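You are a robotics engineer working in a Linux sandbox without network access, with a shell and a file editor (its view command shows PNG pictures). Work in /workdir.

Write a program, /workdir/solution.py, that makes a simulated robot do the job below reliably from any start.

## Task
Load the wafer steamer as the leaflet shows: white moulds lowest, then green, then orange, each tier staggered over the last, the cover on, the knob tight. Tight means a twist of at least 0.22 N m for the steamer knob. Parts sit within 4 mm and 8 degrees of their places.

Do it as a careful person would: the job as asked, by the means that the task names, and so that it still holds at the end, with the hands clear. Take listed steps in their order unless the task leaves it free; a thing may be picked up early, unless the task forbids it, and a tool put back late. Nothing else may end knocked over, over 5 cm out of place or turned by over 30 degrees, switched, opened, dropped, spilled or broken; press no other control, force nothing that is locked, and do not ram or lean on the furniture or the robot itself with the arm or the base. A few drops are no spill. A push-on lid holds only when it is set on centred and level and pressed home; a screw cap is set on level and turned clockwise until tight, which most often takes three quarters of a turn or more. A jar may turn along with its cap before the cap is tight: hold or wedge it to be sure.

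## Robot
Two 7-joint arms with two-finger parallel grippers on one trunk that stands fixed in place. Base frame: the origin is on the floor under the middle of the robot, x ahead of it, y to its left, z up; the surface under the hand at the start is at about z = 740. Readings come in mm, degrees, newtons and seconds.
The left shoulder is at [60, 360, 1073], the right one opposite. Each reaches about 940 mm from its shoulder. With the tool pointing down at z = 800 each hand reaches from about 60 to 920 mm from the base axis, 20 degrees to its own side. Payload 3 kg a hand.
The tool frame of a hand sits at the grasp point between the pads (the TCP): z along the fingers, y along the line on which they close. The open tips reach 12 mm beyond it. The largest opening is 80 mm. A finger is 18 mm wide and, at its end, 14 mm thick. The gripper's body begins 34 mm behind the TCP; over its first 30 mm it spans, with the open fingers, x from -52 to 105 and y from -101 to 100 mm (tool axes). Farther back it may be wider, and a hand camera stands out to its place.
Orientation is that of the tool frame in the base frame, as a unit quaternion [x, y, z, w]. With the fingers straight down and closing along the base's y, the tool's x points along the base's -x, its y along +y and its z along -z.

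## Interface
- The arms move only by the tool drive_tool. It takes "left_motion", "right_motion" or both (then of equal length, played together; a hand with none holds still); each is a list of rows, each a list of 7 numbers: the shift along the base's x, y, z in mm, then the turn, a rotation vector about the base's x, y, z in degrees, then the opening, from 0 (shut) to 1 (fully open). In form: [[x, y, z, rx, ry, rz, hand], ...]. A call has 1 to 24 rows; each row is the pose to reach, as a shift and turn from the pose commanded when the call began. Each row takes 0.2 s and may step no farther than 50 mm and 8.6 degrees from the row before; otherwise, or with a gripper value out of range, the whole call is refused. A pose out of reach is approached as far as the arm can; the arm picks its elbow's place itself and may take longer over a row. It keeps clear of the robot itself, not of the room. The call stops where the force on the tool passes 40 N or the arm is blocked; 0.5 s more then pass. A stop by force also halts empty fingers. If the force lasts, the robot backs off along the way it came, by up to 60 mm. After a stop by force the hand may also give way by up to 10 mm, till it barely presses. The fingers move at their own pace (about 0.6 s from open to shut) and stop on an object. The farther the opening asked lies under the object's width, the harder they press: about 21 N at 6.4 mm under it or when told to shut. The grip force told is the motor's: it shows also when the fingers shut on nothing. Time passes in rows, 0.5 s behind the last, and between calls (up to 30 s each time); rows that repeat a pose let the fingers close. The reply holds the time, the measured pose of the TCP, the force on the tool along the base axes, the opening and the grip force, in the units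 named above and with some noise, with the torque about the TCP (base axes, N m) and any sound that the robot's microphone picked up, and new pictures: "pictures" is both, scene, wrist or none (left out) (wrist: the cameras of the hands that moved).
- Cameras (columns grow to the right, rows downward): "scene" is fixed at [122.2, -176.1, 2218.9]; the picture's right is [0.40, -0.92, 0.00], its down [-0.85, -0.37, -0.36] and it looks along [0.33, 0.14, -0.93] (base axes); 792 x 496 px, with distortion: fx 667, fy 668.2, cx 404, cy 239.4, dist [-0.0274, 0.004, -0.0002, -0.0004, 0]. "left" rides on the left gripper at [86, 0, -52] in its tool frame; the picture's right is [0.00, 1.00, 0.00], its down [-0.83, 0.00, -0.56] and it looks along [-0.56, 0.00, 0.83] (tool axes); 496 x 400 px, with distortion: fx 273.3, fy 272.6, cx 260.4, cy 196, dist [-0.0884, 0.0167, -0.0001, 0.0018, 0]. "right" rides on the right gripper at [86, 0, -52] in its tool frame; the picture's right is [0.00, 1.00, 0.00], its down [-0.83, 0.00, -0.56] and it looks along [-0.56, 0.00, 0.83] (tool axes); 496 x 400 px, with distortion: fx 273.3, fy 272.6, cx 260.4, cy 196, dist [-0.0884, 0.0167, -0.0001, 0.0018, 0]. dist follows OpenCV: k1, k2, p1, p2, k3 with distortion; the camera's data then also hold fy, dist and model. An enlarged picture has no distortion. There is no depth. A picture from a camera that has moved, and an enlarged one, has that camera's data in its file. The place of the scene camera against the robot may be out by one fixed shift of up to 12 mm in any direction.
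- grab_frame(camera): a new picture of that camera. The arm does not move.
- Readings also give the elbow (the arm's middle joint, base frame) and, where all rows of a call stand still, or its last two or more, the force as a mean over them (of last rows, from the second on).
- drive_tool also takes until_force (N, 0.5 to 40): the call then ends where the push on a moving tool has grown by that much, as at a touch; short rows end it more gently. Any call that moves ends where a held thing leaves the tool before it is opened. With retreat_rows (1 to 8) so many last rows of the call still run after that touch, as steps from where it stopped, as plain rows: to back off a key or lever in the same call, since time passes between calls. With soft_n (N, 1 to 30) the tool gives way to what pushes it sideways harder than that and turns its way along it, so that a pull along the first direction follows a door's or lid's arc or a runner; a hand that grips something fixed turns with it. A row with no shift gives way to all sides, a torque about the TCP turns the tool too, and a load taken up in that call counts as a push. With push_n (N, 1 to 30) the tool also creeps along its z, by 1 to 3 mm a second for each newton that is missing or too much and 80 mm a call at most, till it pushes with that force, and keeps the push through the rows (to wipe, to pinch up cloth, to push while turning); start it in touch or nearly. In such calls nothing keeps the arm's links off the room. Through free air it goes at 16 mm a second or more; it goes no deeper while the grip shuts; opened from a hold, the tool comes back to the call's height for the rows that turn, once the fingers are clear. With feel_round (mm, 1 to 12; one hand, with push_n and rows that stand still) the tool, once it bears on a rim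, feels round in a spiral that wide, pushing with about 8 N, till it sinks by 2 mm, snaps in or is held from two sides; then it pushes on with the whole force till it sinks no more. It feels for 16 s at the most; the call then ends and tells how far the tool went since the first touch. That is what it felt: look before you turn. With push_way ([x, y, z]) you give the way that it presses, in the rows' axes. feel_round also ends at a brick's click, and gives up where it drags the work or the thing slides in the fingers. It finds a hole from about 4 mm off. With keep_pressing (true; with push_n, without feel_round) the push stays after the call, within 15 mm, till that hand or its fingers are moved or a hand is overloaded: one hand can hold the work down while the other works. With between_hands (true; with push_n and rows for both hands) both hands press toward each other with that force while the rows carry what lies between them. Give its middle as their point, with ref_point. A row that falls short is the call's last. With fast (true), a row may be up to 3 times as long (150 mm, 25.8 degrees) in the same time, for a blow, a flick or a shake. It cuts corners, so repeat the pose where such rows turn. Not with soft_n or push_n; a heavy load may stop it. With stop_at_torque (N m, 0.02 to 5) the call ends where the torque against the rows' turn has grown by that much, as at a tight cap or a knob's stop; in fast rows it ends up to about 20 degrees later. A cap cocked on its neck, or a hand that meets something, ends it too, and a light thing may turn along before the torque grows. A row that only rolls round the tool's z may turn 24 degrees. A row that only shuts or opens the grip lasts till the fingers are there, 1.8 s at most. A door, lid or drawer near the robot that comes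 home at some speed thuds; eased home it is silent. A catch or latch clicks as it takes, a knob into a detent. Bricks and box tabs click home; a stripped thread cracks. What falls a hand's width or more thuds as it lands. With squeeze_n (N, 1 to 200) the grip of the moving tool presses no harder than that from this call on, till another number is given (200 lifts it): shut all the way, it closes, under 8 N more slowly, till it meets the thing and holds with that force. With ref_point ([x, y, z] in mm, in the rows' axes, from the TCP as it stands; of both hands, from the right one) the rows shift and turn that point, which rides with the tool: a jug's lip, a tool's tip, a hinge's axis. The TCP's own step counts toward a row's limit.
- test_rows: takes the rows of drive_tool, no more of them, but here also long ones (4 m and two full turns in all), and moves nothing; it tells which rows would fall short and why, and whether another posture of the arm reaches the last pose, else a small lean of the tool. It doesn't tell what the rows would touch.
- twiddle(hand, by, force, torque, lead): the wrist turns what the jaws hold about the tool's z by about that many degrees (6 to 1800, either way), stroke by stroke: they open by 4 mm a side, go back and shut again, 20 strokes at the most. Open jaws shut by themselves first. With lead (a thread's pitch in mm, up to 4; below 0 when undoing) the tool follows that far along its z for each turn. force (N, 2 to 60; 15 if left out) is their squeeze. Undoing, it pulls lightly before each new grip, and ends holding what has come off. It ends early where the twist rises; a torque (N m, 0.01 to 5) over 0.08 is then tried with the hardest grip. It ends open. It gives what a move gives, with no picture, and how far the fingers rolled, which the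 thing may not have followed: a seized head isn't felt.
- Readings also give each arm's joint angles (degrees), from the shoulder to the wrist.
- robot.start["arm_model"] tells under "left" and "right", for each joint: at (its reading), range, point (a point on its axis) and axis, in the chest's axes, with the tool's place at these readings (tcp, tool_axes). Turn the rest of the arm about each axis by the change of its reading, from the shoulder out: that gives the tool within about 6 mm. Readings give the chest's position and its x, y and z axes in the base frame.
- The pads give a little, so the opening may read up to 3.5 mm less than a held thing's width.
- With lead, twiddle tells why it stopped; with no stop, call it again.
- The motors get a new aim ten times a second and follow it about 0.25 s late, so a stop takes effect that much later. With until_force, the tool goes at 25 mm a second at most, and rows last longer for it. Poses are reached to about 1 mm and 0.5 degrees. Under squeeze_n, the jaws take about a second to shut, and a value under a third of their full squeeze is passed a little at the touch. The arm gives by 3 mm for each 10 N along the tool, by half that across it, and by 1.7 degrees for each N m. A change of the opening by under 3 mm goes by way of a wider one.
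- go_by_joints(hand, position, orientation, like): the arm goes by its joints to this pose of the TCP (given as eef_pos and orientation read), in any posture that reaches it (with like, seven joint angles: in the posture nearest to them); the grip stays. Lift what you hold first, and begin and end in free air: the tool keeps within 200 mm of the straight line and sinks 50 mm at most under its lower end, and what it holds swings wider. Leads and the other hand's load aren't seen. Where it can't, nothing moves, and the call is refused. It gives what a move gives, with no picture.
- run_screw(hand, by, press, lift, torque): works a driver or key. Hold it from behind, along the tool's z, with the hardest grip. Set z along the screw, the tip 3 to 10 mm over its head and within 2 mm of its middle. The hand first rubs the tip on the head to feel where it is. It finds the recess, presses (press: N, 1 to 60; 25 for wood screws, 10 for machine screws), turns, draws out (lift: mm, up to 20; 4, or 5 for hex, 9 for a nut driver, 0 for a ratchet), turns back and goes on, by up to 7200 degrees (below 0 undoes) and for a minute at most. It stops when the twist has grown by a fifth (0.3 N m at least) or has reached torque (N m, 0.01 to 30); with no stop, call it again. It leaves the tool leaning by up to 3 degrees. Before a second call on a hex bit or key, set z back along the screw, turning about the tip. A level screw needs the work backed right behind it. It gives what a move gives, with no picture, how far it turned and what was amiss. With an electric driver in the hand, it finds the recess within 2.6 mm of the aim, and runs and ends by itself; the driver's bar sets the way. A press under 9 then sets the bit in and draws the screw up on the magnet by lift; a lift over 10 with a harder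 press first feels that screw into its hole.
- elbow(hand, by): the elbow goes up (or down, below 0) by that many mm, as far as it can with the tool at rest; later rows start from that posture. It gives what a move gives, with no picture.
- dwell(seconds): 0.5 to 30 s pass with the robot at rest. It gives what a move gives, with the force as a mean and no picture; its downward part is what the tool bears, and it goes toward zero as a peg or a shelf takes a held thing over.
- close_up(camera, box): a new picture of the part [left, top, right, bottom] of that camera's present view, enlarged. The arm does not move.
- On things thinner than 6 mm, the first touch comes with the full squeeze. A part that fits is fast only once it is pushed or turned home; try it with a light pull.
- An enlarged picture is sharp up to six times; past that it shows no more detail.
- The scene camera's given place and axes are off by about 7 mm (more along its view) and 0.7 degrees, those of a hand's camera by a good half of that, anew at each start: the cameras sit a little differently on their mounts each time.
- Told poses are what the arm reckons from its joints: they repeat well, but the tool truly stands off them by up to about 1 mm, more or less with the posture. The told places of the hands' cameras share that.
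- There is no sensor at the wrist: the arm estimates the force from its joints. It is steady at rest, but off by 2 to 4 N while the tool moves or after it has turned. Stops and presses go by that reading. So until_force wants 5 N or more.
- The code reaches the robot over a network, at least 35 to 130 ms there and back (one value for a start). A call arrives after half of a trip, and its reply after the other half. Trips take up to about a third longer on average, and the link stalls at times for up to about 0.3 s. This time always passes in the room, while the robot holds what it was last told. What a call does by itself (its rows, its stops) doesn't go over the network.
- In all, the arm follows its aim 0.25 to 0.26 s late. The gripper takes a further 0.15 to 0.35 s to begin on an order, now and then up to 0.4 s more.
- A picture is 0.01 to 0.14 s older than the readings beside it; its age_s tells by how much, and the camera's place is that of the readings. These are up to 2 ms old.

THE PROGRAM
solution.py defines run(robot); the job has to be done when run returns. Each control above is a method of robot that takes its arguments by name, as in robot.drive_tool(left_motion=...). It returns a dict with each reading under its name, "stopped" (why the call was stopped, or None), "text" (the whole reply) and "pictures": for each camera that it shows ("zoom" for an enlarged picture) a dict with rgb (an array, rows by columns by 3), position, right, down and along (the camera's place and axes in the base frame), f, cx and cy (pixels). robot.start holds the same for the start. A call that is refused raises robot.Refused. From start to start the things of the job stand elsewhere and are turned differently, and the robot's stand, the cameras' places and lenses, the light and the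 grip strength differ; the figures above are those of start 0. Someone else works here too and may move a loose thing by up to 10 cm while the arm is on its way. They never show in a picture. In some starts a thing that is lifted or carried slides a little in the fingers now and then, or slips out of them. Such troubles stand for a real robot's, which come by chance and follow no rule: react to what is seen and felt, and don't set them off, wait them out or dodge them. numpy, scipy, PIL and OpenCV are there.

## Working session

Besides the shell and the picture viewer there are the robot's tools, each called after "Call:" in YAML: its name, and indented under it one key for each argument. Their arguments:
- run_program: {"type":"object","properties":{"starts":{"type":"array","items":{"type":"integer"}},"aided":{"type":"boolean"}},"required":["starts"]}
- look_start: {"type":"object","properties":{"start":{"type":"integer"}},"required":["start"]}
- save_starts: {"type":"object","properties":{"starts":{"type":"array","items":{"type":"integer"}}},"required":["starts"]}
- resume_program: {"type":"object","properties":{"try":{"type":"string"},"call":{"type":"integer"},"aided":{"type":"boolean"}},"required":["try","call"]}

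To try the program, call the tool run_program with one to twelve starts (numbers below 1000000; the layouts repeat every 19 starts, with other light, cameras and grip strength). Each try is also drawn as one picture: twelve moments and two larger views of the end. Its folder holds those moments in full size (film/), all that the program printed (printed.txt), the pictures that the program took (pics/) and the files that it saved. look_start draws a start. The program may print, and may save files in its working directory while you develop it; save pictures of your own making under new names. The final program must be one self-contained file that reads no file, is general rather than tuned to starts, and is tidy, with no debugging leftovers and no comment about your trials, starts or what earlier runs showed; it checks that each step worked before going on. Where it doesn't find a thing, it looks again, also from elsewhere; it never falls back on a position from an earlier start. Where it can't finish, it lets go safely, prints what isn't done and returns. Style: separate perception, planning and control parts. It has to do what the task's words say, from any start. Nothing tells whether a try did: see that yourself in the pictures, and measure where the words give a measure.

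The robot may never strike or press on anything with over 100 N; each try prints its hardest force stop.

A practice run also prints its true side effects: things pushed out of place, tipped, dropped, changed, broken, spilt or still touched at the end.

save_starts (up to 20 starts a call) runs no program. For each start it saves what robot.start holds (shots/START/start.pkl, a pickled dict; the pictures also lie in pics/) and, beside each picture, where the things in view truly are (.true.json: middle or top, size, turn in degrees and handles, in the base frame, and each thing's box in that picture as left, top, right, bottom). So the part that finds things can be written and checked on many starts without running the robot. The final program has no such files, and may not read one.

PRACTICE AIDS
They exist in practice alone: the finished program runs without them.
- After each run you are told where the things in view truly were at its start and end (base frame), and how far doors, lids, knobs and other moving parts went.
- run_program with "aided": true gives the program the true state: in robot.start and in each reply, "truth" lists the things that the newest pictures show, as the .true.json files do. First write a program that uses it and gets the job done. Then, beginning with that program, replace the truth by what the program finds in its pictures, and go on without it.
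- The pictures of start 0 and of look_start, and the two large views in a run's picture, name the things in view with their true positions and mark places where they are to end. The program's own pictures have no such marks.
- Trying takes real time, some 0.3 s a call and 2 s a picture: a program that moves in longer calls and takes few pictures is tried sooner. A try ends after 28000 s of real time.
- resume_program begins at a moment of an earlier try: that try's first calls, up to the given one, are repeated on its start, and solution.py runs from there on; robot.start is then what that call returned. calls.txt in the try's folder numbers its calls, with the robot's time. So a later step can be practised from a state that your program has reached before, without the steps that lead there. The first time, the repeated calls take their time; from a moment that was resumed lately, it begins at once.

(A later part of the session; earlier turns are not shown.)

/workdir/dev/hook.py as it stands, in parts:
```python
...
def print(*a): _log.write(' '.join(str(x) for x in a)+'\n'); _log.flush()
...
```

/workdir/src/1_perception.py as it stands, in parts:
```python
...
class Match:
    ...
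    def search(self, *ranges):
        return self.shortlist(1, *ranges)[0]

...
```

```bash
cd /workdir && sed -n 330,739p src/3_control.py
```

```text
        for sight, edges, reach, turn, least in ((past_moulds, outline, 8, 8, 0.65), (view, outermost, 8, 8, 0.55),
                                                 (view, outline, 8, 8, 0.5), (view, outline, 110, 30, 0.7)):
            match = fit_level(sight, edges, origin, yaw or 0.0, reach, 0 if yaw is None else turn)
            if match.convincing and match.support > least:
                steamer.in_doubt = level_distance(match.position, origin) > 8
                steamer.centre = match.position
                if yaw is not None:
                    steamer.leaf_yaws[-1] = match.yaw
                return True
        return False

    def sight_steamer(self, arm, near_yaw):
        """Bring the camera straight over the rod, wherever the steamer stands by now."""
        steamer = self.steamer
        for _ in range(4):
            top = steamer.origin(arm.table_z, ROD_TOP + 25 * steamer.knob_on)
            pose = plan_view(arm.kinematics, self.world, top, 130.0, (44.0, 34.0, 20.0), near_yaw)
            require(pose, "the camera cannot be brought over the rod")
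            self.travel(arm, pose.raised(steamer.top_outline()[1]))
            view = arm.look()
            require(self.locate_steamer(arm, view), "the steamer is not seen")
            if not steamer.in_doubt:
                return arm.move(pose.shifted(at_height(steamer.centre - view.position, 0)))
        raise Setback("the steamer does not stay in its place")

    def settle_doubt(self):
        if self.steamer and self.steamer.in_doubt:
            arm = self.by_nearness(self.steamer.centre)[0]
            with contextlib.suppress(Setback):      # a fallen part may hide it
                self.sight_steamer(arm, arm.aim.yaw)

    def look_down_rod(self, arm, near_yaw):
        """Measure the rod's place and the turn of its hexagon."""
        steamer = self.steamer
        self.sight_steamer(arm, near_yaw)
        if steamer.covered:
            outline, turn = circle(TIP_RADIUS, ROD_TOP), 0
        elif len(steamer.leaf_yaws) == len(TIER_COLOURS):
            outline, turn = hexagon(BORE_RADIUS, COLLAR_TOP + len(TIER_COLOURS) * TIER_HEIGHT, hole=True), 30
        else:
            outline, turn = hexagon(HEX_RADIUS, HEX_TOP), 30
        origin = steamer.origin(arm.table_z)
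        view = arm.look(origin + circle(8, outline[0, 2])[:, :3])
        match = fit_rod(view, outline, origin, turn)
        require(match.convincing, "the rod is not seen well")
        steamer.centre = match.position
        if turn:
            known = steamer.leaf_yaws[-1] - 60.0 * (len(steamer.leaf_yaws) - 1) if steamer.leaf_yaws else 0.0
            steamer.hex_yaw = known + wrap(match.yaw - known, 60.0)

    # ----- handling -----

    def choose(self, kind, colour, goal, goal_yaw=None, arms=None):
        """An arm and its way to bring a part to the goal. If need be, the part is first moved into its reach."""
        arms = arms or self.arms
        for _ in range(2):
            parts = sorted(self.find(kind, colour), key=lambda part: level_distance(part.position, goal))
            options = [(arm, plan) for arm in arms for part in parts
                       if (plan := plan_transfer(arm.kinematics, self.world, part, goal, goal_yaw))]
            if options:
                return max(options, key=lambda o: o[1].score + 0.7 * (o[0] is self.busy_arm) - 3 * o[0].dazzled
                           - level_distance(o[1].part.position, goal) / 1500)
            self.move_on_table((giver, plan_relay(giver.kinematics, taker.kinematics, self.world, part, goal))
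                               for part, giver, taker in itertools.product(parts, self.arms, arms))
        raise Setback(f"the {kind.name} cannot be brought to its place")

    def move_on_table(self, options):
        """Carry out the first of these (arm, transfer or None) that there is."""
        arm, plan = next((option for option in options if option[1]), (None, None))
        require(plan, "a part or its place is out of reach")
        self.pick(arm, plan.part, plan.pick)
        self.set_down(arm, plan.goal, plan.place.yaw)

    def pick(self, arm, part, pose):
        """Lift a part with about this grip; returns a view of it in the hand."""
        kind, planned, world = part.kind, replace(part), self.world
        self.travel(arm, pose.raised(70))
        view = arm.look()
        if not part.perched:
            world.note_parts(view, arm.table_z)
            require(part in world.parts, f"the {kind.name} is no longer where it was")
            part.position = at_height(part.position, arm.table_z)
        match = fit_standing(view, kind, part.position, part.rotation)
        if not match.convincing:
            world.forget(part)
            raise Setback(f"the {kind.name} is not seen where it was")
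        turn = wrap(match.yaw - planned.yaw, kind.symmetry) if kind.symmetry else 0.0
        pose = replace(pose.shifted(match.position - planned.position), yaw=pose.yaw + turn)
        require(level_distance(match.position, planned.position) < 15 and abs(turn) < 12
                and clearance(pose, kind.opening, world.obstacles(part)) > 1.5,
                f"things round the {kind.name} are not as they were")
        arm.opening = kind.opening
        arm.move(pose.raised(32))
        require(arm.feel_to(pose) < 2, f"the fingers met something above the {kind.name}")
        arm.set_opening(0.0)
        world.forget(part)
        if abs(arm.reading("width") - kind.grip_width) > 5:
            arm.set_opening(kind.opening)
            raise Setback(f"the fingers missed the {kind.name}")
        self.taken, self.carrier = part, arm
        arm.hold(part, match.position, match.rotation)
        arm.move(pose.raised(LIFT), step=15)
        return arm.look_in_hand()

    def release(self, arm, height):
        """Let go and rise to this height over the table."""
        kind, arm.load = arm.load.kind, None
        arm.set_opening(kind.opening)
        arm.rise_to(height)

    def set_down(self, arm, spot, tool_yaw):
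        """Stand the held part on the table."""
        spot = at_height(spot, arm.table_z)
        self.travel(arm, arm.load.pose_for(spot + LIFT * UP, tool_yaw))
        arm.feel_to(arm.load.pose_for(spot - 3 * UP, tool_yaw))
        self.world.parts.append(Part(arm.load.kind, spot, bearing(arm.held_pose[1][:, 0]), arm.load.part.tints))
        self.taken = None
        self.release(arm, 90.0)

    def put_aside(self, arm):
        plan = plan_put_aside(arm.kinematics, self.world, arm.load, arm.aim)
        require(plan, f"there is no room to put the {arm.load.kind.name} down")
        self.set_down(arm, *plan)

    def look_down_on(self, spot, at=None):
        """An arm and its two views of a spot, from a little apart; enlarged around the points `at`, if given."""
        for arm in self.busy_first():
            aside = 45 * heading(bearing(spot - arm.kinematics.shoulder) + 90)
            poses = [plan_view(arm.kinematics, self.world, at_height(target, arm.table_z), 270.0,
                               (26.0, 20.0, 34.0, 10.0), arm.aim.yaw) for target in (spot - aside, spot + aside)]
            if all(poses):
                views = []
                for pose in sorted(poses, key=lambda p: level_distance(p.position, arm.aim.position)):
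                    self.travel(arm, pose)
                    views.append(arm.look(at))
                return arm, views
        raise Setback("no camera can be brought over the spot")

    def identify_fallen(self, lost, sightings):
        """Take a closer look at what may be the lost part; returns it if it lies on something, else None."""
        sightings = [s for s in sightings if s.colour == lost.colour and not self.world.explains(s, 11.0)]
        for _ in range(5):
            if not sightings:
                break
            rough = sightings[0]
            sightings = [s for s in sightings if level_distance(s.top, rough.top) > 10]
            arm, views = self.look_down_on(rough.top, np.vstack(rough.solids))
            match = fit_perched(views, rough)
            fallen = replace(perched_part(lost.kind, match), tints=lost.tints)
            if (match.support > 0.65 and not self.world.explains(fallen, 6.0)
                    and (match.lean > 5 or match.position[2] > arm.table_z + 2)):
                return fallen
        return None

    def retrieve(self, place=None, yaw=None):
        """See that a part that was lost on its way stands on the table.

        Returns True if it is at its place instead, which is reckoned from the foot.
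        """
        part, world = self.taken, self.world
        if part is None:
            return False
        count, stop = len(world.loose(part.kind, part.colour)), self.carrier.last_loaded_at
        way_back = (part.position - stop) * min(1.0, 60.0 / (level_distance(part.position, stop) + 1.0))
        for spot in (stop + way_back, self.steamer.centre, part.position):
            arm, views = self.look_down_on(spot)
            if level_distance(spot, self.steamer.centre) < 150:
                self.locate_steamer(arm, views[0])
                self.settle_doubt()
            if fallen := self.identify_fallen(part, find_perched(views, part.kind, world.supports(spot), arm.table_z)):
                if place is not None and fallen.is_at(self.steamer.origin(self.busy_arm.table_z) + place, yaw):
                    return True
                self.rescue(fallen)
                break
            for view in views:
                world.note_parts(view, arm.table_z)
            if len(world.loose(part.kind, part.colour)) > count:
                break
        self.taken = None
        return False

    def rescue(self, part):
        for arm in self.busy_first():
            if pose := plan_rescue(arm.kinematics, self.world, part):
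                self.pick(arm, part, pose)
                return self.put_aside(arm)
        raise Setback(f"the fallen {part.kind.name} cannot be gripped")

    def fetch_for_rod(self, kind, height, tier=None):
        """Hold a part just over the rod, a leaf turned as its tier needs; returns the arm."""
        steamer = self.steamer
        arm, plan = self.choose(kind, None, steamer.origin(self.world.table_z, height))
        self.look_down_rod(arm, plan.place.yaw)
        yaw = steamer.leaf_yaw(tier) if kind is LEAF else None
        arm, plan = self.choose(kind, None, steamer.origin(self.world.table_z, height), yaw, [arm])
        self.pick(arm, plan.part, plan.pick)
        self.travel(arm, arm.load.pose_for(steamer.origin(arm.table_z, ROD_TOP + 20), plan.place.yaw, yaw))
        arm.look_in_hand()
        arm.move(arm.load.pose_for(steamer.origin(arm.table_z, ROD_TOP + 5), plan.place.yaw, yaw))
        return arm

    def slide_down(self, arm, height, slack):
        """Lower the held part along the rod until it rests with its underside within `slack` of this height."""
        kind, yaw = arm.load.kind, arm.aim.yaw
        for twist in (0, 4, -4, 8, -8, 0):
            arm.feel_to(arm.aim.raised(arm.table_z + height - 5.5 - arm.held_pose[0][2]))
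            reached = arm.held_pose[0][2] - arm.table_z
            require(reached > height - 4, f"nothing bears the {kind.name}")
            if reached < height + slack:
                return
            if kind is LEAF and reached < ROD_TOP - 8:
                arm.drive([replace(arm.aim.raised(3), yaw=yaw), replace(arm.aim.raised(3), yaw=yaw + twist)])
            else:
                arm.feel_round()
        raise Setback(f"the {kind.name} does not go down the rod")

    def check_placed(self, arm, kind, goal, yaw=0.0):
        match = fit_standing(arm.look(), kind, goal, about_z(yaw))
        require(match.convincing and level_distance(match.position, goal) < 4 and abs(wrap(match.yaw - yaw)) < 8,
                f"the {kind.name} is not seen in its place")

    def check_seated(self, arm, tier, seat):
        steamer = self.steamer
        goal = steamer.seat(arm.table_z, tier, seat)
        view = arm.look_at(MOULD, goal).behind(steamer.solids_above(arm.table_z, goal[2] + 15))
        if not shows_mould_at(view, goal):      # the leaf has play on the rod and may have turned with it
            self.sight_steamer(arm, arm.aim.yaw)
            require(shows_mould_at(view, steamer.seat(arm.table_z, tier, seat)), "the mould is not seen in its seat")

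    # ----- the steps -----

    def make_room(self):
        """Move aside what the steamer would hem in, and shift the foot if it cannot be loaded where it is."""
        world, kinematics = self.world, [arm.kinematics for arm in self.arms]
        self.retrieve()
        nearest = self.by_nearness(self.steamer.centre)[0]
        self.look_down_rod(nearest, -100 * nearest.outward)
        site = plan_site(kinematics, world)
        if level_distance(site, self.steamer.centre) > 1:
            for part in parts_in_the_way(kinematics, world, site):
                if can_take(kinematics, world, part):
                    self.clear_away(part, site)
            self.slide_foot(nearest, site)
        for part in parts_in_the_way(kinematics, world, site):
            self.clear_away(part, site)

    def clear_away(self, part, site):
        near = (part.position + self.by_nearness(site)[0].kinematics.easy_spot) / 2
        self.move_on_table((arm, plan_transfer(arm.kinematics, self.world, part, spot))
                           for spot in spare_spots(self.world.with_steamer(Steamer(site)), part, near)
                           for arm in self.by_nearness(part.position))

    def slide_foot(self, arm, site):
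        foot = Part(FOOT, self.steamer.origin(arm.table_z), self.steamer.hex_yaw)
        pose = best_pose(pick_options(arm.kinematics, self.world, foot, GRIP_TILTS[FOOT],
                                      self.world.obstacles(steamer_from=np.inf)))
        require(pose, "the foot is out of reach")
        self.travel(arm, pose.raised(ROD_TOP + 35 - FOOT.grip_height))
        arm.opening = FOOT.opening
        require(arm.feel_to(pose) < 3, "the fingers met something beside the rod")
        arm.set_opening(0.0)
        arm.move(pose.shifted(at_height(site - foot.position, 0)), step=5)
        self.steamer.centre = site
        arm.set_opening(FOOT.opening)
        arm.rise_to(ROD_TOP + 35)
        self.look_down_rod(arm, pose.yaw)

    def add_leaf(self, tier):
        steamer, height = self.steamer, COLLAR_TOP + tier * TIER_HEIGHT
        if not self.retrieve(height * UP, steamer.leaf_yaw(tier)):
            arm = self.fetch_for_rod(LEAF, height, tier)
            self.slide_down(arm, height, 3.0)
            self.release(arm, ROD_TOP + 35)
            self.check_placed(arm, LEAF, steamer.origin(arm.table_z, height), steamer.leaf_yaw(tier))
        steamer.leaf_yaws.append(steamer.leaf_yaw(tier))

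    def add_mould(self, tier, seat):
        steamer, colour = self.steamer, TIER_COLOURS[tier]
        if not self.retrieve(steamer.seat(0.0, tier, seat) - steamer.origin(0.0)):
            arm, plan = self.choose(MOULD, colour, steamer.seat(self.world.table_z, tier, seat))
            view = self.pick(arm, plan.part, plan.pick)
            plan.part.tints.append(mould_tint(view, arm.held_pose[0]))
            require(plan.part.colour == colour, f"the mould is not {colour}")
            self.travel(arm, arm.load.pose_for(plan.goal + 100 * UP, plan.place.yaw))
            require(self.locate_steamer(arm, arm.look().behind(Part(MOULD, arm.held_pose[0]).solids)),
                    "the seat is not seen")
            goal = steamer.seat(arm.table_z, tier, seat)
            require(level_distance(goal, plan.goal) < 12, "the seat has moved")
            arm.look_in_hand()
            pose = arm.load.pose_for(goal, plan.place.yaw)
            arm.move(pose.raised(95))
            require(arm.feel_to(pose) < 4, "the mould met something above its seat")
            self.release(arm, ROD_TOP + 35)
            self.check_seated(arm, tier, seat)
        steamer.filled.add((tier, seat))

    def add_cover(self):
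        if not self.retrieve(COVER_SEAT * UP):
            arm = self.fetch_for_rod(COVER, COVER_SEAT)
            self.slide_down(arm, COVER_SEAT, 3.0)
            self.release(arm, ROD_TOP + 45)
            self.check_placed(arm, COVER, self.steamer.origin(arm.table_z, COVER_SEAT))
        self.steamer.covered = True

    def add_knob(self):
        if not self.retrieve(KNOB_START * UP):
            arm = self.fetch_for_rod(KNOB, KNOB_START)
            self.slide_down(arm, KNOB_START, 1.5)
            arm.twiddle(360.0)
            self.centre_on_knob(arm)
        self.steamer.knob_on = True

    def centre_on_knob(self, arm):
        """Bring the open fingers round the knob, each pad across two lobes; returns its gap to the cover."""
        expected = self.steamer.origin(arm.table_z, (KNOB_SEAT + KNOB_START) / 2)
        if np.linalg.norm(arm.pose.position - expected) > 30:
            self.sight_steamer(arm, arm.aim.yaw)
            expected = at_height(self.steamer.centre, expected[2])
            pose = best_pose(grip_options(arm.kinematics, self.world, KNOB, expected, tool_yaws(arm.kinematics),
                                          GRIP_TILTS[KNOB], self.world.obstacles(steamer_from=np.inf)))
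            require(pose, "the knob is out of reach")
            self.travel(arm, pose.raised(30))
        match = fit_knob(arm.look_at(KNOB, expected), expected)
        require(match.support > 0.6, "the knob is not seen on the rod")
        self.steamer.centre = match.position
        yaw = arm.aim.yaw + np.clip(arm.wrist_yaw, *sorted(arm.outward * WRIST_EASE)) - arm.wrist_yaw
        arm.opening = KNOB.opening
        arm.move(grip_pose(KNOB, match.position, yaw + wrap(match.yaw - yaw, KNOB.symmetry), 0.0))
        return match.position[2] - arm.table_z - KNOB_SEAT

    def tighten_knob(self):
        """Spin the knob down, then wring it until the twists read clearly over what is asked.

        Single readings are noisy, so their surplus is summed. Less of it will do once the knob
        is seen to have followed the fingers well beyond where it met the cover.
        """
        arm, loose, surplus, followed = self.busy_arm, False, 0.0, 0.0
        gap = self.centre_on_knob(arm)
        for _ in range(16):
            if loose or gap > 1.2:
                arm.twiddle(float(np.clip(360 * gap / THREAD_PITCH + 150, 180, 1080)))
                gap, loose, followed = self.centre_on_knob(arm), False, 0.0
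                continue
            yaw, twist = arm.aim.yaw, arm.wring()
            gap, loose = self.centre_on_knob(arm), twist < TIGHT_TWIST / 2
            followed += wrap(yaw - arm.aim.yaw, KNOB.symmetry)
            surplus = max(0.0, surplus + min(twist - TIGHT_TWIST, 0.25))
            if surplus > (0.1 if followed > 16 else 0.3):
                print(f"The knob went {followed:.0f} degrees past the cover; its last twist read {twist:.2f} N m.")
                return arm.rise_to(ROD_TOP + 70)
        raise Setback("the knob does not get tight")

    def steps(self):
        steps = [("survey", self.survey, ()), ("making room", self.make_room, ())]
        for tier, colour in enumerate(TIER_COLOURS):
            steps.append((f"leaf {tier + 1}", self.add_leaf, (tier,)))
            steps += [(f"{colour} mould {seat + 1}", self.add_mould, (tier, seat)) for seat in range(len(LOBES))]
        return steps + [("cover", self.add_cover, ()), ("knob", self.add_knob, ()),
                        ("tightening", self.tighten_knob, ())]

    def recover(self):
        """Get clear and put down what is held."""
        arm = self.busy_arm
        if not arm.load and not arm.opening:
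            arm.set_opening(FULL_OPENING / 2)
        arm.rise_to(ROD_TOP + 70)
        if not arm.kinematics.reaches(arm.aim):
            easy = ToolPose(at_height(arm.kinematics.easy_spot, arm.aim.position[2]), 0.0, arm.aim.tilt)
            arm.move(between(arm.aim, easy, 0.25))
        if arm.load:
            self.put_aside(arm)
        elif not self.taken:
            arm.opening = FULL_OPENING
            self.world.note_parts(arm.look(), arm.table_z)
        self.settle_doubt()

    def attempt(self, name, action, arguments):
        """Try a step until it works; returns whether it did."""
        self.world.failed_poses = []
        for count in range(TRIES):
            try:
                if count:
                    self.recover()
                action(*arguments)
                self.taken = None
                return True
            except (Setback, ValueError, cv2.error) as setback:     # the latter two: a degenerate fit
                print(f"{name}: {setback}")
                self.world.failed_poses.append(self.busy_arm.aim)
        return False

    def finish(self):
        """Leave with empty hands, clear of everything."""
        if self.busy_arm.load:
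            self.recover()
        for arm in self.arms:
            arm.rise_to(ROD_TOP + 70)
            self.park(arm)


def run(robot):
    job = Job(robot)
    steps = job.steps()
    while steps and job.attempt(*steps[0]):
        steps.pop(0)
    job.attempt("clearing the hands", job.finish, ())
    if steps:
        print("Not done:", ", ".join(name for name, _, _ in steps))
    else:
        print("The steamer is loaded and its knob is tight.")
```

```bash
cd /workdir && grep -n "STEP 15" -A200 runs/036_start412/log.txt | tail -50 | cut -c1-330
```

```text
472-  HOLD knob [ -0.87  -1.3  -15.05] tilt 0.3 (tool 0.2, yaw 210) roll 0.4
473-  #330 760.0 r [732.6,57.1,915.8] F[-0.1,-0.5,-0.4] Tz-0.18 w33.7/42.9 q[16,63,33,49,-30,74,-168]  
474-  #331 761.0 r [732.4,57.0,915.4] F[-0.1,-0.2,-0.6] Tz-0.13 w33.7/41.6 q[16,63,33,49,-30,74,-168]  
475-  #332 picture 98 close_up
476-  FIT 98 fit_close [732.93  58.42 900.39] yaw 29.7 lean [ 0.1  -0.14] sup 0.97 vis 1.00
477-  HOLD knob [ -1.16  -1.01 -15.  ] tilt 0.2 (tool 0.2, yaw 210) roll 0.3
478-  #333 763.1 r [732.3,56.6,900.6] F[-1.3,-0.2,-0.5] Tz-0.13 w33.7/42.1 q[16,64,33,50,-31,73,-168]  
479-  #334 764.7 r [732.3,57.5,893.9] F[0.2,0.1,-0.3] Tz0.07 w33.7/42.4 q[16,64,32,50,-31,72,-168] {'until_force': 8.0} ["stopped in row 3 (right hand): the force on the tool changed by as much as was asked; the commanded pose now lies on the row's line, as far along as the tool got"]
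480-  #335 785.6 r [733.2,57.9,892.5] F[1.1,3.8,-1.1] Tz0.05 w52.0/0.0 q[28,60,7,51,-6,68,4] {'hand': 'right', 'by': 360.0, 'torque': 0.2, 'lead': 1.25} ['fingers rolled: 360.0', 'strokes: 3']
481-  #336 787.2 r [733.2,57.9,892.5] F[1.0,4.0,-1.4] Tz0.04 w52.0/0.0 q[28,60,7,51,-6,68,4]  
482-  #337 picture 99 close_up
483-  FIT 99 fit_knob [732.17  58.33 877.12] yaw -30.5 lean [-0.08 -0.06] sup 0.81 vis 1.00
484-  #338 789.9 r [731.8,58.0,892.6] F[0.9,3.3,-1.3] Tz0.07 w52.0/0.0 q[28,61,7,50,-6,70,5]  
485-STEP 16 tightening after call 338 real 1478 cpu 116
486-  #339 790.8 r [732.0,58.0,892.9] F[0.8,3.5,-1.4] Tz0.14 w52.0/0.0 q[28,60,7,50,-6,70,5]  
487-  #340 picture 100 close_up
488-  FIT 100 fit_knob [732.22  58.21 877.09] yaw -30.5 lean [-0.12 -0.09] sup 0.81 vis 1.00
489-  #341 793.8 r [732.0,58.0,892.9] F[1.0,3.3,-1.1] Tz0.12 w52.0/0.0 q[28,60,7,50,-6,70,5]  
490-  #342 864.3 r [732.0,57.3,891.7] F[2.7,8.1,-2.7] Tz-0.05 w52.0/0.1 q[37,60,-9,52,8,68,102] {'hand': 'right', 'by': 1080.0, 'torque': 0.2, 'lead': 1.25} ['fingers rolled: 1000.0', 'strokes: 7']
491-  #343 865.9 r [732.0,57.3,891.7] F[3.0,8.2,-3.0] Tz-0.04 w52.0/0.1 q[37,60,-9,52,8,68,102]  
492-  #344 picture 101 close_up
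493-  FIT 101 fit_knob [731.9   58.66 873.77] yaw -11.8 lean [-0.08  0.15] sup 0.81 vis 1.00
494-  #345 871.2 r [732.0,58.3,889.2] F[2.0,4.8,-2.3] Tz0.03 w52.0/0.0 q[32,61,0,50,0,70,44]  
495-  #346 948.0 r [732.4,57.5,886.8] F[-0.1,-0.8,-0.2] Tz0.02 w52.4/0.0 q[23,62,18,50,-18,70,-85] {'hand': 'right', 'by': 1080.0, 'torque': 0.2, 'lead': 1.25} ['fingers rolled: 809.0', 'strokes: 7', 'stopped: the twist at the wrist rose to the torque asked for']
496-  #347 949.6 r [732.4,57.5,886.8] F[0.0,-0.8,-0.3] Tz0.02 w52.4/0.0 q[23,62,18,50,-18,70,-85]  
497-  #348 picture 102 close_up
498-  FIT 102 fit_knob [731.86  58.28 870.85] yaw 10.2 lean [ 0.04 -0.04] sup 0.83 vis 1.00
499-  #349 953.6 r [732.1,58.8,887.1] F[-0.1,-0.1,0.2] Tz0.01 w52.4/0.1 q[22,62,19,50,-18,70,-92]  
500-  #350 956.6 r [732.0,58.6,887.0] F[-0.7,-0.8,0.6] Tz-0.01 w33.7/41.3 q[22,62,19,50,-18,70,-92]  
501-  #351 959.0 r [732.2,58.7,886.9] F[-1.4,-0.9,6.4] Tz0.37 w33.3/42.2 q[23,62,18,50,-17,70,-81]  
502-  #352 960.9 r [732.2,58.8,887.0] F[0.1,0.2,-0.5] Tz-0.04 w52.4/0.1 q[23,62,18,50,-17,70,-81]  
503-  #353 962.1 r [732.2,58.8,886.9] F[0.2,0.2,-0.6] Tz-0.04 w52.4/0.1 q[23,62,18,50,-17,70,-81]  
504-  TWIST 0.41
505-  #354 963.1 r [732.2,58.7,886.9] F[0.1,0.2,-0.7] Tz-0.02 w52.4/0.0 q[23,62,18,50,-17,70,-81]  
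506-  #355 picture 103 close_up
507-  FIT 103 fit_knob [732.03  58.55 870.8 ] yaw -1.6 lean [ 0.05 -0.04] sup 0.79 vis 1.00
508-  #356 967.0 r [732.2,58.7,886.9] F[0.0,0.4,-0.5] Tz-0.01 w52.4/0.0 q[23,62,18,50,-17,70,-81]  
509-  #357 969.1 r [732.1,58.7,886.8] F[-1.2,-0.2,-0.7] Tz-0.11 w33.3/42.1 q[23,62,18,50,-17,70,-81]  
510-  #358 971.5 r [732.6,58.9,886.7] F[1.2,0.1,5.7] Tz0.23 w33.3/41.6 q[24,62,16,50,-15,69,-70]  
511-  #359 973.4 r [732.6,58.9,886.8] F[0.6,-0.9,-0.8] Tz0.09 w52.4/0.0 q[24,62,16,50,-15,70,-70]  
512-  #360 974.5 r [732.0,58.2,886.7] F[0.9,-1.2,-0.8] Tz0.0 w52.4/0.0 q[24,62,16,51,-15,69,-70]  
513-  TWIST 0.14
514-  #361 975.4 r [732.1,58.1,886.8] F[0.5,-0.7,-1.1] Tz-0.03 w52.4/0.1 q[24,62,16,51,-15,69,-70]  
515-  #362 picture 104 close_up
516-  FIT 104 fit_knob [732.14  58.59 870.8 ] yaw -12.7 lean [-0.01 -0.05] sup 0.81 vis 1.00
517-  #363 978.5 r [732.1,58.1,886.8] F[0.7,-0.6,-0.4] Tz0.05 w52.4/0.2 q[24,62,16,51,-15,69,-70]  
518-The knob went 23 degrees past the cover; its last twist read 0.14 N m.
519-  #364 980.6 r [732.2,59.0,950.5] F[0.4,-0.6,-0.1] Tz-0.01 w52.4/0.0 q[24,59,16,46,-14,76,-71]  
520-END after call 364 real 1812
521-  #365 985.1 r [539.7,-470.2,1050.0] F[1.0,5.0,-2.2] Tz0.08 w52.4/0.1 q[-7,-8,-6,131,-1,57,-12]  
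```

```bash
cd /workdir && cat dev/track.py; python3 dev/track.py runs/036_start402 foot stand steamer 2>&1 | tail -20;  python3 - <<'E'
import pickle
t=pickle.load(open('/workdir/runs/036_start412/fits/001.truth','rb'))
print([x.get('name') for x in t] if isinstance(t,list) else t)
print(t[0])
E
```

```text
import sys,pickle,glob,os
import numpy as np
# track.py RUNDIR name-substring : print truth changes over pictures (unique things only)
d=sys.argv[1]; subs=sys.argv[2:]
last={}
for f in sorted(glob.glob(f'runs/{d}/fits/*.truth')):
    for x in pickle.load(open(f,'rb')):
        n=x['name']
        if any(s in n for s in subs):
            v=np.array(x['centre']+[x['yaw']],float)
            if n not in last or np.abs(v-last[n]).max()>1.5:
                print(os.path.basename(f)[:3],n,v.round(1).tolist()); last[n]=v
['steamer foot', 'steamer leaf', 'white sago mould', 'white sago mould', 'white sago mould', 'steamer leaf', 'green sago mould', 'green sago mould', 'green sago mould', 'steamer leaf', 'orange sago mould', 'orange sago mould', 'orange sago mould', 'drip cover', 'steamer knob']
{'name': 'steamer foot', 'centre': [776.0, 38.0, 810.0], 'size': [136.0, 136.0, 140.0], 'yaw': -175.0, 'tilt': 0, 'foot_top_z': [740.0, 880.0]}
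```

```bash
cd /workdir && python3 dev/track.py 036_start402 foot; grep -n "STEP [012] " runs/036_start402/log.txt; sed -n '/STEP 1 /,/STEP 2 /p' runs/036_start402/log.txt | grep -E "picture|HOLD" | cut -c1-100 | tail -12; echo; python3 dev/track.py 036_start412 foot cover knob | tail -22; cat dev/moved.py | head -30
```

```text
001 steamer foot [805.0, 136.0, 810.0, 13.0]
019 steamer foot [840.0, 216.0, 810.0, 13.0]
026 steamer foot [795.0, 224.0, 810.0, 13.0]
141 steamer foot [796.0, 224.0, 810.0, 5.0]
1:STEP 0 survey after call 0 real 0 cpu 0
43:STEP 1 making room after call 38 real 439 cpu 73
102:STEP 2 leaf 1 after call 80 real 566 cpu 79
  #42 picture 20 drive_tool
  #45 picture 21 close_up
  #47 picture 22 drive_tool
  HOLD knob [ -1.08  -0.13 -17.77] tilt 14.9 (tool 14.9, yaw -60) roll 0.1
  #53 picture 23 close_up
  HOLD knob [ -0.56   1.   -17.65] tilt 14.6 (tool 14.9, yaw -60) roll -0.7
  #59 picture 24 drive_tool
  HOLD leaf [ -0.03  -0.32 -26.77] tilt 0.1 (tool 0.1, yaw -174) roll -0.1
  #64 picture 25 drive_tool
  HOLD leaf [ -0.22  -0.49 -27.01] tilt 0.1 (tool -0.2, yaw -174) roll 0.0
  #77 picture 26 drive_tool
  #80 picture 27 close_up

001 steamer foot [776.0, 38.0, 810.0, -175.0]
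001 drip cover [707.0, -164.0, 751.0, -90.0]
001 steamer knob [612.0, 20.0, 750.0, 151.0]
022 steamer knob [613.0, 20.0, 795.0, 151.0]
023 steamer foot [733.0, 57.0, 810.0, -175.0]
023 steamer knob [520.0, 99.0, 750.0, 150.0]
091 drip cover [707.0, -164.0, 796.0, -90.0]
092 drip cover [733.0, 56.0, 909.0, -109.0]
093 drip cover [733.0, 57.0, 859.0, -108.0]
097 steamer knob [520.0, 100.0, 795.0, 150.0]
098 steamer knob [733.0, 57.0, 909.0, 150.0]
099 steamer knob [733.0, 57.0, 886.0, 149.0]
101 steamer knob [732.0, 57.0, 883.0, -132.0]
102 steamer foot [733.0, 57.0, 810.0, -178.0]
102 drip cover [732.0, 57.0, 859.0, -112.0]
102 steamer knob [733.0, 57.0, 880.0, 130.0]
103 steamer knob [733.0, 57.0, 880.0, 118.0]
104 steamer foot [733.0, 57.0, 810.0, 178.0]
104 drip cover [732.0, 57.0, 859.0, -117.0]
104 steamer knob [733.0, 57.0, 880.0, 107.0]
import sys,pickle,glob,os,numpy as np
d=sys.argv[1]; a,b=map(int,sys.argv[2:4])
A,B=[pickle.load(open(f'runs/{d}/fits/{n:03d}.truth','rb')) for n in(a,b)]
for X,Y,t in((A,B,'was'),(B,A,'now')):
    print(t,[(x['name'][:12],x['centre'],x['tilt']) for x in X if not any(y['name']==x['name'] and np.abs(np.subtract(x['centre'],y['centre'])).max()<2 for y in Y)])
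```

```bash
cd /workdir && sed -n 420,547p src/1_perception.py; grep -n "\.rgb\|\.gradients\|table_limit\|\.warmth\|table_mask" src/*.py
```

```text
    first = np.arange(len(ends)), ends.argmax(axis=1)
    return offsets[first][~hidden[first]]


def filling_shift(view, position):
    """How far a mould's filling lies from where it would at this place, and the share of its edge that agrees."""
    edge = plain_patch(view, position + FILLING_TOP * UP, np.eye(3))
    circles = grid(span(8, 0.4), span(8, 0.4), FILLING_RADIUS + span(0.8, 0.4))
    misses = level_distance(edge, circles[:, None]) - circles[:, 2:]
    shares = np.exp(-misses ** 2).sum(axis=1) / max(len(edge), 1)
    return np.hypot(*circles[shares.argmax(), :2]), shares.max()


def shows_mould_at(view, position):
    shift, share = filling_shift(view, position)
    return shift < 3.5 and share > 0.6


def weigh_filling(kind, match):
    """A mould's match, with the edge of its filling counted in: the rim's own edges are easily mixed up."""
    if kind is not MOULD:
        return match
    edge = plain_patch(match.view, match.position + FILLING_TOP * match.rotation[:, 2], match.rotation)
    share = np.exp(-(np.linalg.norm(edge, axis=1) - FILLING_RADIUS) ** 2).sum() / max(len(edge), 1)
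    return replace(match, support=match.support + 0.4 * (share - 0.35))


def fit_close(view, kind, position, rotation):
    """The whole pose of a part close to the camera; it may have slid or swung from where it is expected."""
    sight = position + kind.grip_height * UP - view.position
    sight /= np.linalg.norm(sight)
    across = heading(bearing(view.axes[:, 0]))
    outline = CLOSE_OUTLINES[kind]
    if kind is MOULD:       # its lower edge shows on the camera's side
        outline = np.vstack([outline, circle(24.7, 0.9, 24, arc=bearing(sight @ rotation) + np.array([110, 250]))])
    match = Match(view, outline, position, rotation, on_table=False,
                  axes=np.column_stack([np.cross(across, sight), across, sight]), pivot=kind.grip_height * UP)
    turn = 1 if kind.symmetry else 0

    def settle(start, reach, twist=0.0):
        start = replace(start, axes=about_z(bearing(across) - 90)).moved([0, 0, 0, 0, 0, twist])
        return weigh_filling(kind, start.refine([5, 2, 5, 1, 8, 8 * turn], reach))

    def best_near(start):
        starts = replace(start, axes=match.axes).shortlist(12, span(3, 0.3), span(1.6, 0.4), span(3, 1),
                                                           0, span(4, 2), 0)
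        return best_supported([settle(s, 0.6) for s in starts]
                              + [settle(start, 2.5, twist) for twist in span(15 * turn, 3)], match)

    best = best_near(match)
    if best.support < 0.75:
        rough = best_supported(settle(match.moved(step), 5.0, twist) for twist in span(15 * turn, 15)
                               for step in grid(span(9, 3), 0, span(8, 8), 0, span(21, 7), 0))
        best = best_supported([best, rough, best_near(rough)], match)
    return best


def fit_knob(view, position):
    """The place and turn of the knob on the rod."""
    match = Match(view, KNOB.outline[::2], position, np.eye(3), False, about_z(bearing(view.axes[:, 0])))
    starts = match.shortlist(12, span(7, 0.7), span(7, 1), span(6, 0.3), 0, 0, span(30, 5))
    return best_supported(replace(start, outline=KNOB.outline).refine([2, 2, 5, 1, 1, 5], 0.8) for start in starts)


def find_rims(views, kind, supports, table_z):
    """Poses of the circles of this kind's size that all views show, lying on some of these points."""
    radius, height = kind.disc
    count, random = 600_000, np.random.default_rng(0)

    def scatter(limit):
        return limit * np.sqrt(random.random((count, 1))) * heading(360 * random.random(count))

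    def score(steps):
        return np.min([rim.scores(steps.reshape(-1, 6)) for rim in rims], axis=0).reshape(steps.shape[:-1])

    def leaders(steps, cell):
        steps = steps[np.argsort(-score(steps))]
        return steps[np.sort(np.unique(steps[:, :3] // cell, axis=0, return_index=True)[1])]

    rims = [Match(view, circle(radius, 0, 20), np.zeros(3), np.eye(3), on_table=False) for view in views]
    leans = scatter(42.0)
    centres = random.choice(supports, count)
    centres += Rotation.from_rotvec(leans, degrees=True).apply(scatter(kind.radius) + height * UP)
    lowest = centres[:, 2] - height - radius * np.sin(np.radians(np.linalg.norm(leans, axis=1)))
    steps = leaders(np.hstack([centres, leans])[lowest > table_z - 6], 6.0)[:800]
    for spread in (1.0, 0.7, 0.5, 0.3):
        trials = steps[:, None] + spread * random.normal(0, [1.2, 1.2, 4, 7, 7, 0], (len(steps), 50, 6))
        trials[:, 0] = steps
        steps = trials[np.arange(len(steps)), score(trials).argmax(axis=1)]
    return zip(*rims[0].poses(leaders(steps, 10.0)[:60]))


def has_plain_top(match):
    """Whether this is a mould's rim rather than the ring of an empty seat, which has holes."""
    edge = plain_patch(match.view, match.position + FILLING_TOP * match.rotation[:, 2], match.rotation)
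    return (np.linalg.norm(edge, axis=1) < 15).sum() < 0.2 * len(edge)


def perched_part(kind, match):
    lean = Rotation.from_matrix(match.rotation @ about_z(-match.yaw)).as_rotvec(degrees=True)
    tints = [mould_tint(match.view, match.position + MOULD.height * (match.rotation[:, 2] - UP))]
    return Part(kind, match.position, match.yaw, tints if kind is MOULD else [], tuple(lean))


def find_perched(views, kind, supports, table_z):
    """What may be parts of this kind that lie on some of these points; the clearest first."""
    turn = 1 if kind.symmetry else 0
    middle = np.array([SEAT_DISTANCE if kind is LEAF else 0.0, 0.0, kind.disc[1]])
    matches = []
    for centre, rotation in find_rims(views, kind, supports, table_z) if len(supports) else ():
        match = Match(views[0], kind.outline, centre - rotation @ middle, rotation, False, rotation, middle)
        match = match.search(0, 0, 0, span(6 * turn, 3), span(6 * turn, 3), span(180 * turn, 2))
        matches.append(match.refine([3, 3, 5, 8, 8, 5 * turn], 2.0, views[1:]))
    return [perched_part(kind, m) for m in sorted(matches, key=lambda m: -m.support)
            if m.convincing and (kind is not MOULD or has_plain_top(m))]


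def fit_perched(views, part):
    """The whole pose of a fallen part, from enlarged views of it."""
    kind, turn = part.kind, 1 if part.kind.symmetry else 0
    best = Match(views[0], CLOSE_OUTLINES[kind], part.position, part.rotation, False, pivot=kind.disc[1] * UP)
    random = np.random.default_rng(0)
    for spread in (1.0, 0.7, 0.4):
        starts = [best.moved(step) for step in spread * random.normal(0, [1, 1, 4, 8, 8, 4 * turn], (40, 6))]
        best = best_supported([best] + [s.refine([3, 3, 5, 8, 8, 5 * turn], 2 * spread, views[1:]) for s in starts])
    return best


src/1_perception.py:16:        self.rgb = np.asarray(picture["rgb"], np.float32)
src/1_perception.py:17:        smooth = cv2.GaussianBlur(self.rgb, (0, 0), 0.9)
src/1_perception.py:24:        self.gradients = [cv2.Sobel(channels, cv2.CV_32F, *order, scale=1 / 8) for order in ((1, 0), (0, 1))]
src/1_perception.py:25:        self.faintest_edge = np.clip(2.5 * np.median(np.hypot(*self.gradients)[..., :3]), 0.7, 1.5)
src/1_perception.py:26:        self.warmth = warmth - cast
src/1_perception.py:27:        self.table_limit = np.where(self.rgb[..., 2] > 245, max(-0.33, -0.2 - cast), -0.33)    # glare leaves it paler
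src/1_perception.py:28:        self.clear = np.zeros(self.rgb.shape[:2], np.float32)
src/1_perception.py:69:    def table_mask(self):
src/1_perception.py:71:        return (self.warmth < self.table_limit).astype(np.float32)
src/1_perception.py:75:        change = sum(sample(g, pixels) * normals[..., k:k + 1] for k, g in enumerate(self.gradients))
src/1_perception.py:241:    warmth = cv2.GaussianBlur(np.minimum(sample(view.warmth, pixels), 0.25), (0, 0), 0.7)
src/1_perception.py:289:    table, parts = view.table_mask(), []
src/1_perception.py:308:    red, green, blue = np.median(sample(view.rgb, view.project(points[seen])), axis=0) + 4
src/1_perception.py:415:    shades = np.log(sample(view.rgb, view.project(centre + offsets)) + 30)
src/2_planning.py:91:        table, unseen = view.table_mask(), list(self.parts)
src/2_planning.py:121:            self.table |= sample(view.table_mask() * view.clear, view.project(cells)) > 0.9
```

```bash
cd /workdir && cat > dev/wr.py <<'E'
import sys,pickle,glob,os,re,numpy as np
w=lambda a:(a+180)%360-180
for d in sorted(sum((glob.glob(f'runs/{a}*') for a in sys.argv[1:]),[])):
    if not os.path.exists(d+'/log.txt'): continue
    L=open(d+'/log.txt').read().split('\n')
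    seq=[]
    for i,l in enumerate(L):
        m=re.match(r'  FIT (\d+) fit_knob',l)
        if m:
            f=f'{d}/fits/{int(m[1]):03d}.truth'
            if not os.path.exists(f): continue
            t={x['name']:x for x in pickle.load(open(f,'rb'))}
            if 'steamer knob' in t and 'steamer foot' in t: seq.append(('p',t['steamer knob']['yaw'],t['steamer foot']['yaw']))
        if 'TWIST' in l:
            fz=[float(re.search(r'F\[[^,]*,[^,]*,([^\]]*)\]',L[i-k])[1]) for k in (3,2)]
            seq.append(('t',float(l.split()[1]),fz[0]-fz[1]))
        if "'by':" in l: seq.append(('tw',))
    out=''
    for a,b,c in zip(seq,seq[1:],seq[2:]):
        if a[0]=='p' and c[0]=='p':
            if b[0]=='t': out+=f' | knob {w(a[1]-c[1]):.0f} foot {w(a[2]-c[2]):.0f} T{b[1]:.2f} F{b[2]:.0f}'
            if b[0]=='tw': out+=f' tw{w(a[2]-c[2]):.0f}'
    if out: print(os.path.basename(d),out)
E
python3 dev/wr.py 02 03; ls dev runs | head -150 | tr '\n' ' '
```

```text
020_start1  tw0 tw0
023_start2  tw0 tw1 | knob 11 foot 0 T0.42 F9
023_start8  tw0 tw0 | knob 11 foot 1 T0.41 F6
025_start19  tw1 tw2 | knob 8 foot 0 T0.26 F3 | knob 6 foot 1 T0.37 F7
025_start20  tw0 tw0 | knob 3 foot 0 T0.22 F7 | knob 1 foot 0 T0.24 F6 | knob 6 foot 0 T0.39 F8 | knob 0 foot 0 T0.25 F4
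025_start21  tw0 tw1 | knob 11 foot 0 T0.28 F8
025_start25  tw0 tw0 | knob 11 foot 0 T0.28 F5
025_start26  tw0 tw1 | knob 11 foot 0 T0.20 F7
025_start6  tw0 tw0 | knob 11 foot 0 T0.33 F8
026_start22  tw0 tw0 | knob 11 foot 0 T0.18 F6 | knob 8 foot 4 T0.30 F6 | knob 6 foot 5 T0.30 F5 | knob 7 foot 7 T0.20 F6
026_start23  tw0 tw0 | knob 12 foot 0 T0.28 F5
026_start24  tw0 tw-1 | knob 11 foot 0 T0.29 F9
026_start27  tw0 tw0
026_start38  tw0 tw0 | knob 11 foot 0 T0.41 F7
026_start39  tw0 tw0 | knob 11 foot 0 T0.27 F7
033_start14  tw0 tw0 | knob 12 foot 0 T0.30 F7 | knob 6 foot 2 T0.48 F7
033_start216  tw0 tw3 | knob 11 foot 0 T0.24 F7 | knob 8 foot 3 T0.38 F6
033_start41  tw0 tw0 | knob 11 foot 0 T0.35 F7 | knob 11 foot 7 T0.35 F7
033_start65  tw0 tw0 | knob 11 foot 0 T0.59 F6
034_start105  tw0 tw0 | knob 11 foot 0 T0.31 F6 | knob 10 foot 3 T0.41 F6
034_start236  tw0 tw0 | knob 11 foot 0 T0.28 F7 | knob 5 foot 0 T0.23 F7 | knob 2 foot 1 T0.29 F6
034_start3  tw0 tw0 | knob 11 foot 1 T0.20 F7 | knob 11 foot 6 T0.16 F6 | knob 11 foot 9 T0.26 F7 | knob 11 foot 10 T0.38 F6
034_start31  tw0 tw0 | knob 11 foot 0 T0.34 F7 | knob 11 foot 6 T0.42 F5
034_start47  tw0 tw0 | knob 11 foot 0 T0.41 F8 | knob 8 foot 4 T0.38 F6
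034_start68  tw0 tw3 | knob 12 foot 1 T0.35 F7 | knob 10 foot 4 T0.44 F6
036_start401  tw0 tw-1 | knob 12 foot 0 T0.28 F7 | knob 11 foot 2 T0.38 F6
036_start402  tw0 tw1 | knob 11 foot 0 T0.37 F6 | knob 11 foot 7 T0.27 F6
036_start404  tw0 tw1 | knob 11 foot 0 T0.27 F7 | knob 11 foot 2 T0.34 F7
036_start405  tw0 tw-1 | knob 12 foot 0 T0.33 F6 | knob 8 foot 1 T0.38 F6
036_start406  tw0 tw1 | knob 11 foot 0 T0.24 F9 | knob 10 foot 2 T0.36 F6
036_start408  tw0 tw0 | knob 11 foot 0 T0.38 F8 | knob 5 foot 1 T0.32 F4
036_start412  tw0 tw4 | knob 12 foot 0 T0.41 F7 | knob 11 foot 4 T0.14 F6
036_start413  tw0 tw0 | knob 11 foot 0 T0.33 F8 | knob 9 foot 3 T0.37 F6
036_start414  tw1 tw0 | knob 11 foot 0 T0.36 F8 | knob 11 foot 5 T0.55 F7
036_start415  tw0 tw0 | knob 12 foot 0 T0.36 F8 | knob 10 foot 4 T0.31 F10
036_start417  tw0 tw0 | knob 11 foot 1 T0.38 F4 | knob 7 foot 4 T0.34 F6
dev: all.py base.py brief.sh c0.npy cal2.py cal3.py cal4.py detect_all.py dry.py e1.py e2.py e3.py e4.py e5.py ed.py expo.py glare.py glare2.py grid.py hook.py ik2.py knob2.py knobturn.py lib.py meas.py meas2.py meas3.py mem.py mk.sh mont.py moved.py perch.py phantom.py posture.py regress.py slips.py stand.py sum.sh t2.py t3.py t4.py t_detect.py track.py warm.py why.py why2.py wr.py  runs: 002_start0 003_start0 004_start0 006_start0 007_start0 008_start0 009_start0 010_start0 011_start0 012_start0 013_start0 014_start0 015_start0 016_start0 017_start0 018_start1 018_start2 018_start3 018_start4 019_start1 019_start2 019_start3 019_start4 019_start5 019_start6 020_start1 021_start4 022_start4 023_start2 023_start6 023_start7 023_start8 024_start7 025_start19 025_start20 025_start21 025_start25 025_start26 025_start6 026_start22 026_start23 026_start24 026_start27 026_start38 026_start39 027_start10 027_start11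 027_start12 027_start13 027_start14 027_start9 033_start14 033_start216 033_start41 033_start47 033_start65 033_start68 034_start105 034_start236 034_start3 034_start31 034_start47 034_start68 035_start15 035_start16 035_start17 035_start18 035_start304 035_start305 036_start401 036_start402 036_start403 036_start404 036_start405 036_start406 036_start408 036_start412 036_start413 036_start414 036_start415 036_start417 
```

```bash
cd /workdir && for r in 405 408; do grep -B6 -A1 "leaf 2: the leaf is not seen" runs/036_start$r/log.txt | cut -c1-200; done; for d in runs/03[346]_*; do awk -v d=$(basename $d) '/^STEP/{ if (s ~ /leaf|cover/) o=o" | "s" "l; s=$3" "$4; l="" } /fit_standing/{ l=$(NF-2)"/"$NF } END{print d o}' $d/log.txt; done
```

```text
  #139 306.2 r [603.6,38.9,914.3] F[0.5,-0.1,-0.7] Tz0.02 w23.8/25.2 q[20,49,9,71,30,88,49]  
  #140 311.8 r [603.0,38.9,819.4] F[-0.5,1.1,-1.3] Tz-0.01 w22.1/25.0 q[21,58,8,70,29,81,45] {'until_force': 8.0} ["stopped in row 24 (right hand): the force on the tool changed by as much as was aske
  #141 313.0 r [603.8,38.5,819.6] F[-0.8,0.2,-1.6] Tz-0.11 w46.1/0.0 q[21,58,8,70,29,81,45]  
  #142 315.0 r [603.2,38.7,915.7] F[-1.9,-0.9,-1.8] Tz-0.19 w46.1/0.1 q[20,48,9,71,29,87,49]  
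  #143 picture 49 drive_tool
  FIT 49 fit_standing [602.95  43.86 790.57] yaw 35.4 lean [-0.06  0.11] sup 0.48 vis 0.70
leaf 2: the leaf is not seen in its place
  #144 317.9 r [603.5,38.4,950.9] F[-0.5,0.4,-3.2] Tz-0.17 w46.1/0.0 q[20,46,10,71,29,90,51]  
  #149 336.5 l [760.8,119.9,912.5] F[3.2,1.2,1.9] Tz0.17 w23.6/23.6 q[11,44,22,85,-69,64,-65]  
  #150 342.1 l [760.9,118.9,818.2] F[-1.0,-1.3,0.4] Tz0.02 w22.1/24.0 q[13,54,18,81,-73,60,-59] {'until_force': 8.0} ["stopped in row 24 (left hand): the force on the tool changed by as much as was as
  #151 343.3 l [760.9,118.9,818.2] F[-1.2,-1.6,-0.4] Tz0.02 w46.0/0.1 q[13,54,18,81,-73,60,-59]  
  #152 345.3 l [760.2,119.3,913.9] F[-2.0,-1.0,-1.9] Tz-0.05 w46.0/0.1 q[12,44,20,85,-68,64,-65]  
  #153 picture 49 drive_tool
  FIT 49 fit_standing [766.16 118.84 788.98] yaw 55.2 lean [ 0.01 -0.13] sup 0.48 vis 0.67
leaf 2: the leaf is not seen in its place
  #154 348.0 l [760.7,119.8,948.9] F[-2.7,0.7,-3.0] Tz-0.05 w46.0/0.0 q[11,41,21,85,-66,65,-68]  
033_start14 | leaf 1 0.89/0.77 | leaf 2 0.92/0.83 | leaf 3 0.95/0.81 | cover after 0.80/0.88
033_start216 | leaf 1 0.64/0.73 | leaf 2 0.80/0.95 | leaf 3 0.89/0.61 | cover after 0.70/0.95
033_start41 | leaf 1 0.86/0.98 | leaf 2 0.84/0.73 | leaf 3 0.82/0.68 | cover after 0.70/0.90
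033_start47
033_start65 | leaf 1 0.89/0.92 | leaf 2 0.88/0.67 | leaf 3 0.95/0.61 | cover after 0.80/0.90
033_start68 | leaf 1 0.65/0.92 | leaf 2 0.73/0.69
034_start105 | leaf 1 0.77/0.76 | leaf 2 0.91/0.67 | leaf 3 0.93/0.63 | cover after 0.79/0.91
034_start236 | leaf 1 0.71/0.86 | leaf 2 0.91/0.67 | leaf 3 0.82/0.61 | cover after 0.75/0.88
034_start3 | leaf 1 0.82/0.90 | leaf 2 0.87/0.86 | leaf 3 0.89/0.67 | cover after 0.69/0.90
034_start31 | leaf 1 0.86/0.75 | leaf 2 0.90/0.82 | leaf 3 0.92/0.87 | cover after 0.77/0.93
034_start47 | leaf 1 0.85/0.77 | leaf 2 0.80/0.65 | leaf 3 0.90/0.70 | cover after 0.80/0.82
034_start68 | leaf 1 0.79/0.68 | leaf 2 0.88/0.68 | leaf 3 0.92/0.62 | cover after 0.49/0.91
036_start401 | leaf 1 0.82/0.81 | leaf 2 0.89/0.94 | leaf 3 0.89/0.62 | cover after 0.77/0.89
036_start402 | leaf 1 0.84/0.94 | leaf 2 0.82/0.70 | leaf 3 0.80/0.63 | cover after 0.72/0.95
036_start403
036_start404 | leaf 1 0.85/0.92 | leaf 2 0.85/0.74 | leaf 3 0.89/0.73 | cover after 0.75/0.90
036_start405 | leaf 1 0.81/0.78 | leaf 2 0.91/0.88 | leaf 3 0.94/0.64 | cover after 0.80/0.93
036_start406 | leaf 1 0.66/0.74 | leaf 2 0.87/0.95 | leaf 3 0.91/0.61 | cover after 0.79/0.91
036_start408 | leaf 1 0.87/0.86 | leaf 2 0.91/0.86 | leaf 3 0.93/0.69 | cover after 0.83/0.88
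036_start412 | leaf 1 0.86/0.95 | leaf 2 0.86/0.82 | leaf 3 0.94/0.74 | cover after 0.72/0.90
036_start413 | leaf 1 0.75/0.75 | leaf 2 0.81/0.90 | leaf 3 0.92/0.67 | cover after 0.83/0.88
036_start414 | leaf 1 0.82/0.94 | leaf 2 0.88/0.66 | leaf 3 0.80/0.70 | cover after 0.76/0.90
036_start415 | leaf 1 0.83/0.88 | leaf 2 0.91/0.89 | leaf 3 0.89/0.63 | cover after 0.80/0.92
036_start417 | leaf 1 0.88/0.93 | leaf 2 0.88/0.67 | leaf 3 0.96/0.78 | cover after 0.80/0.91
```

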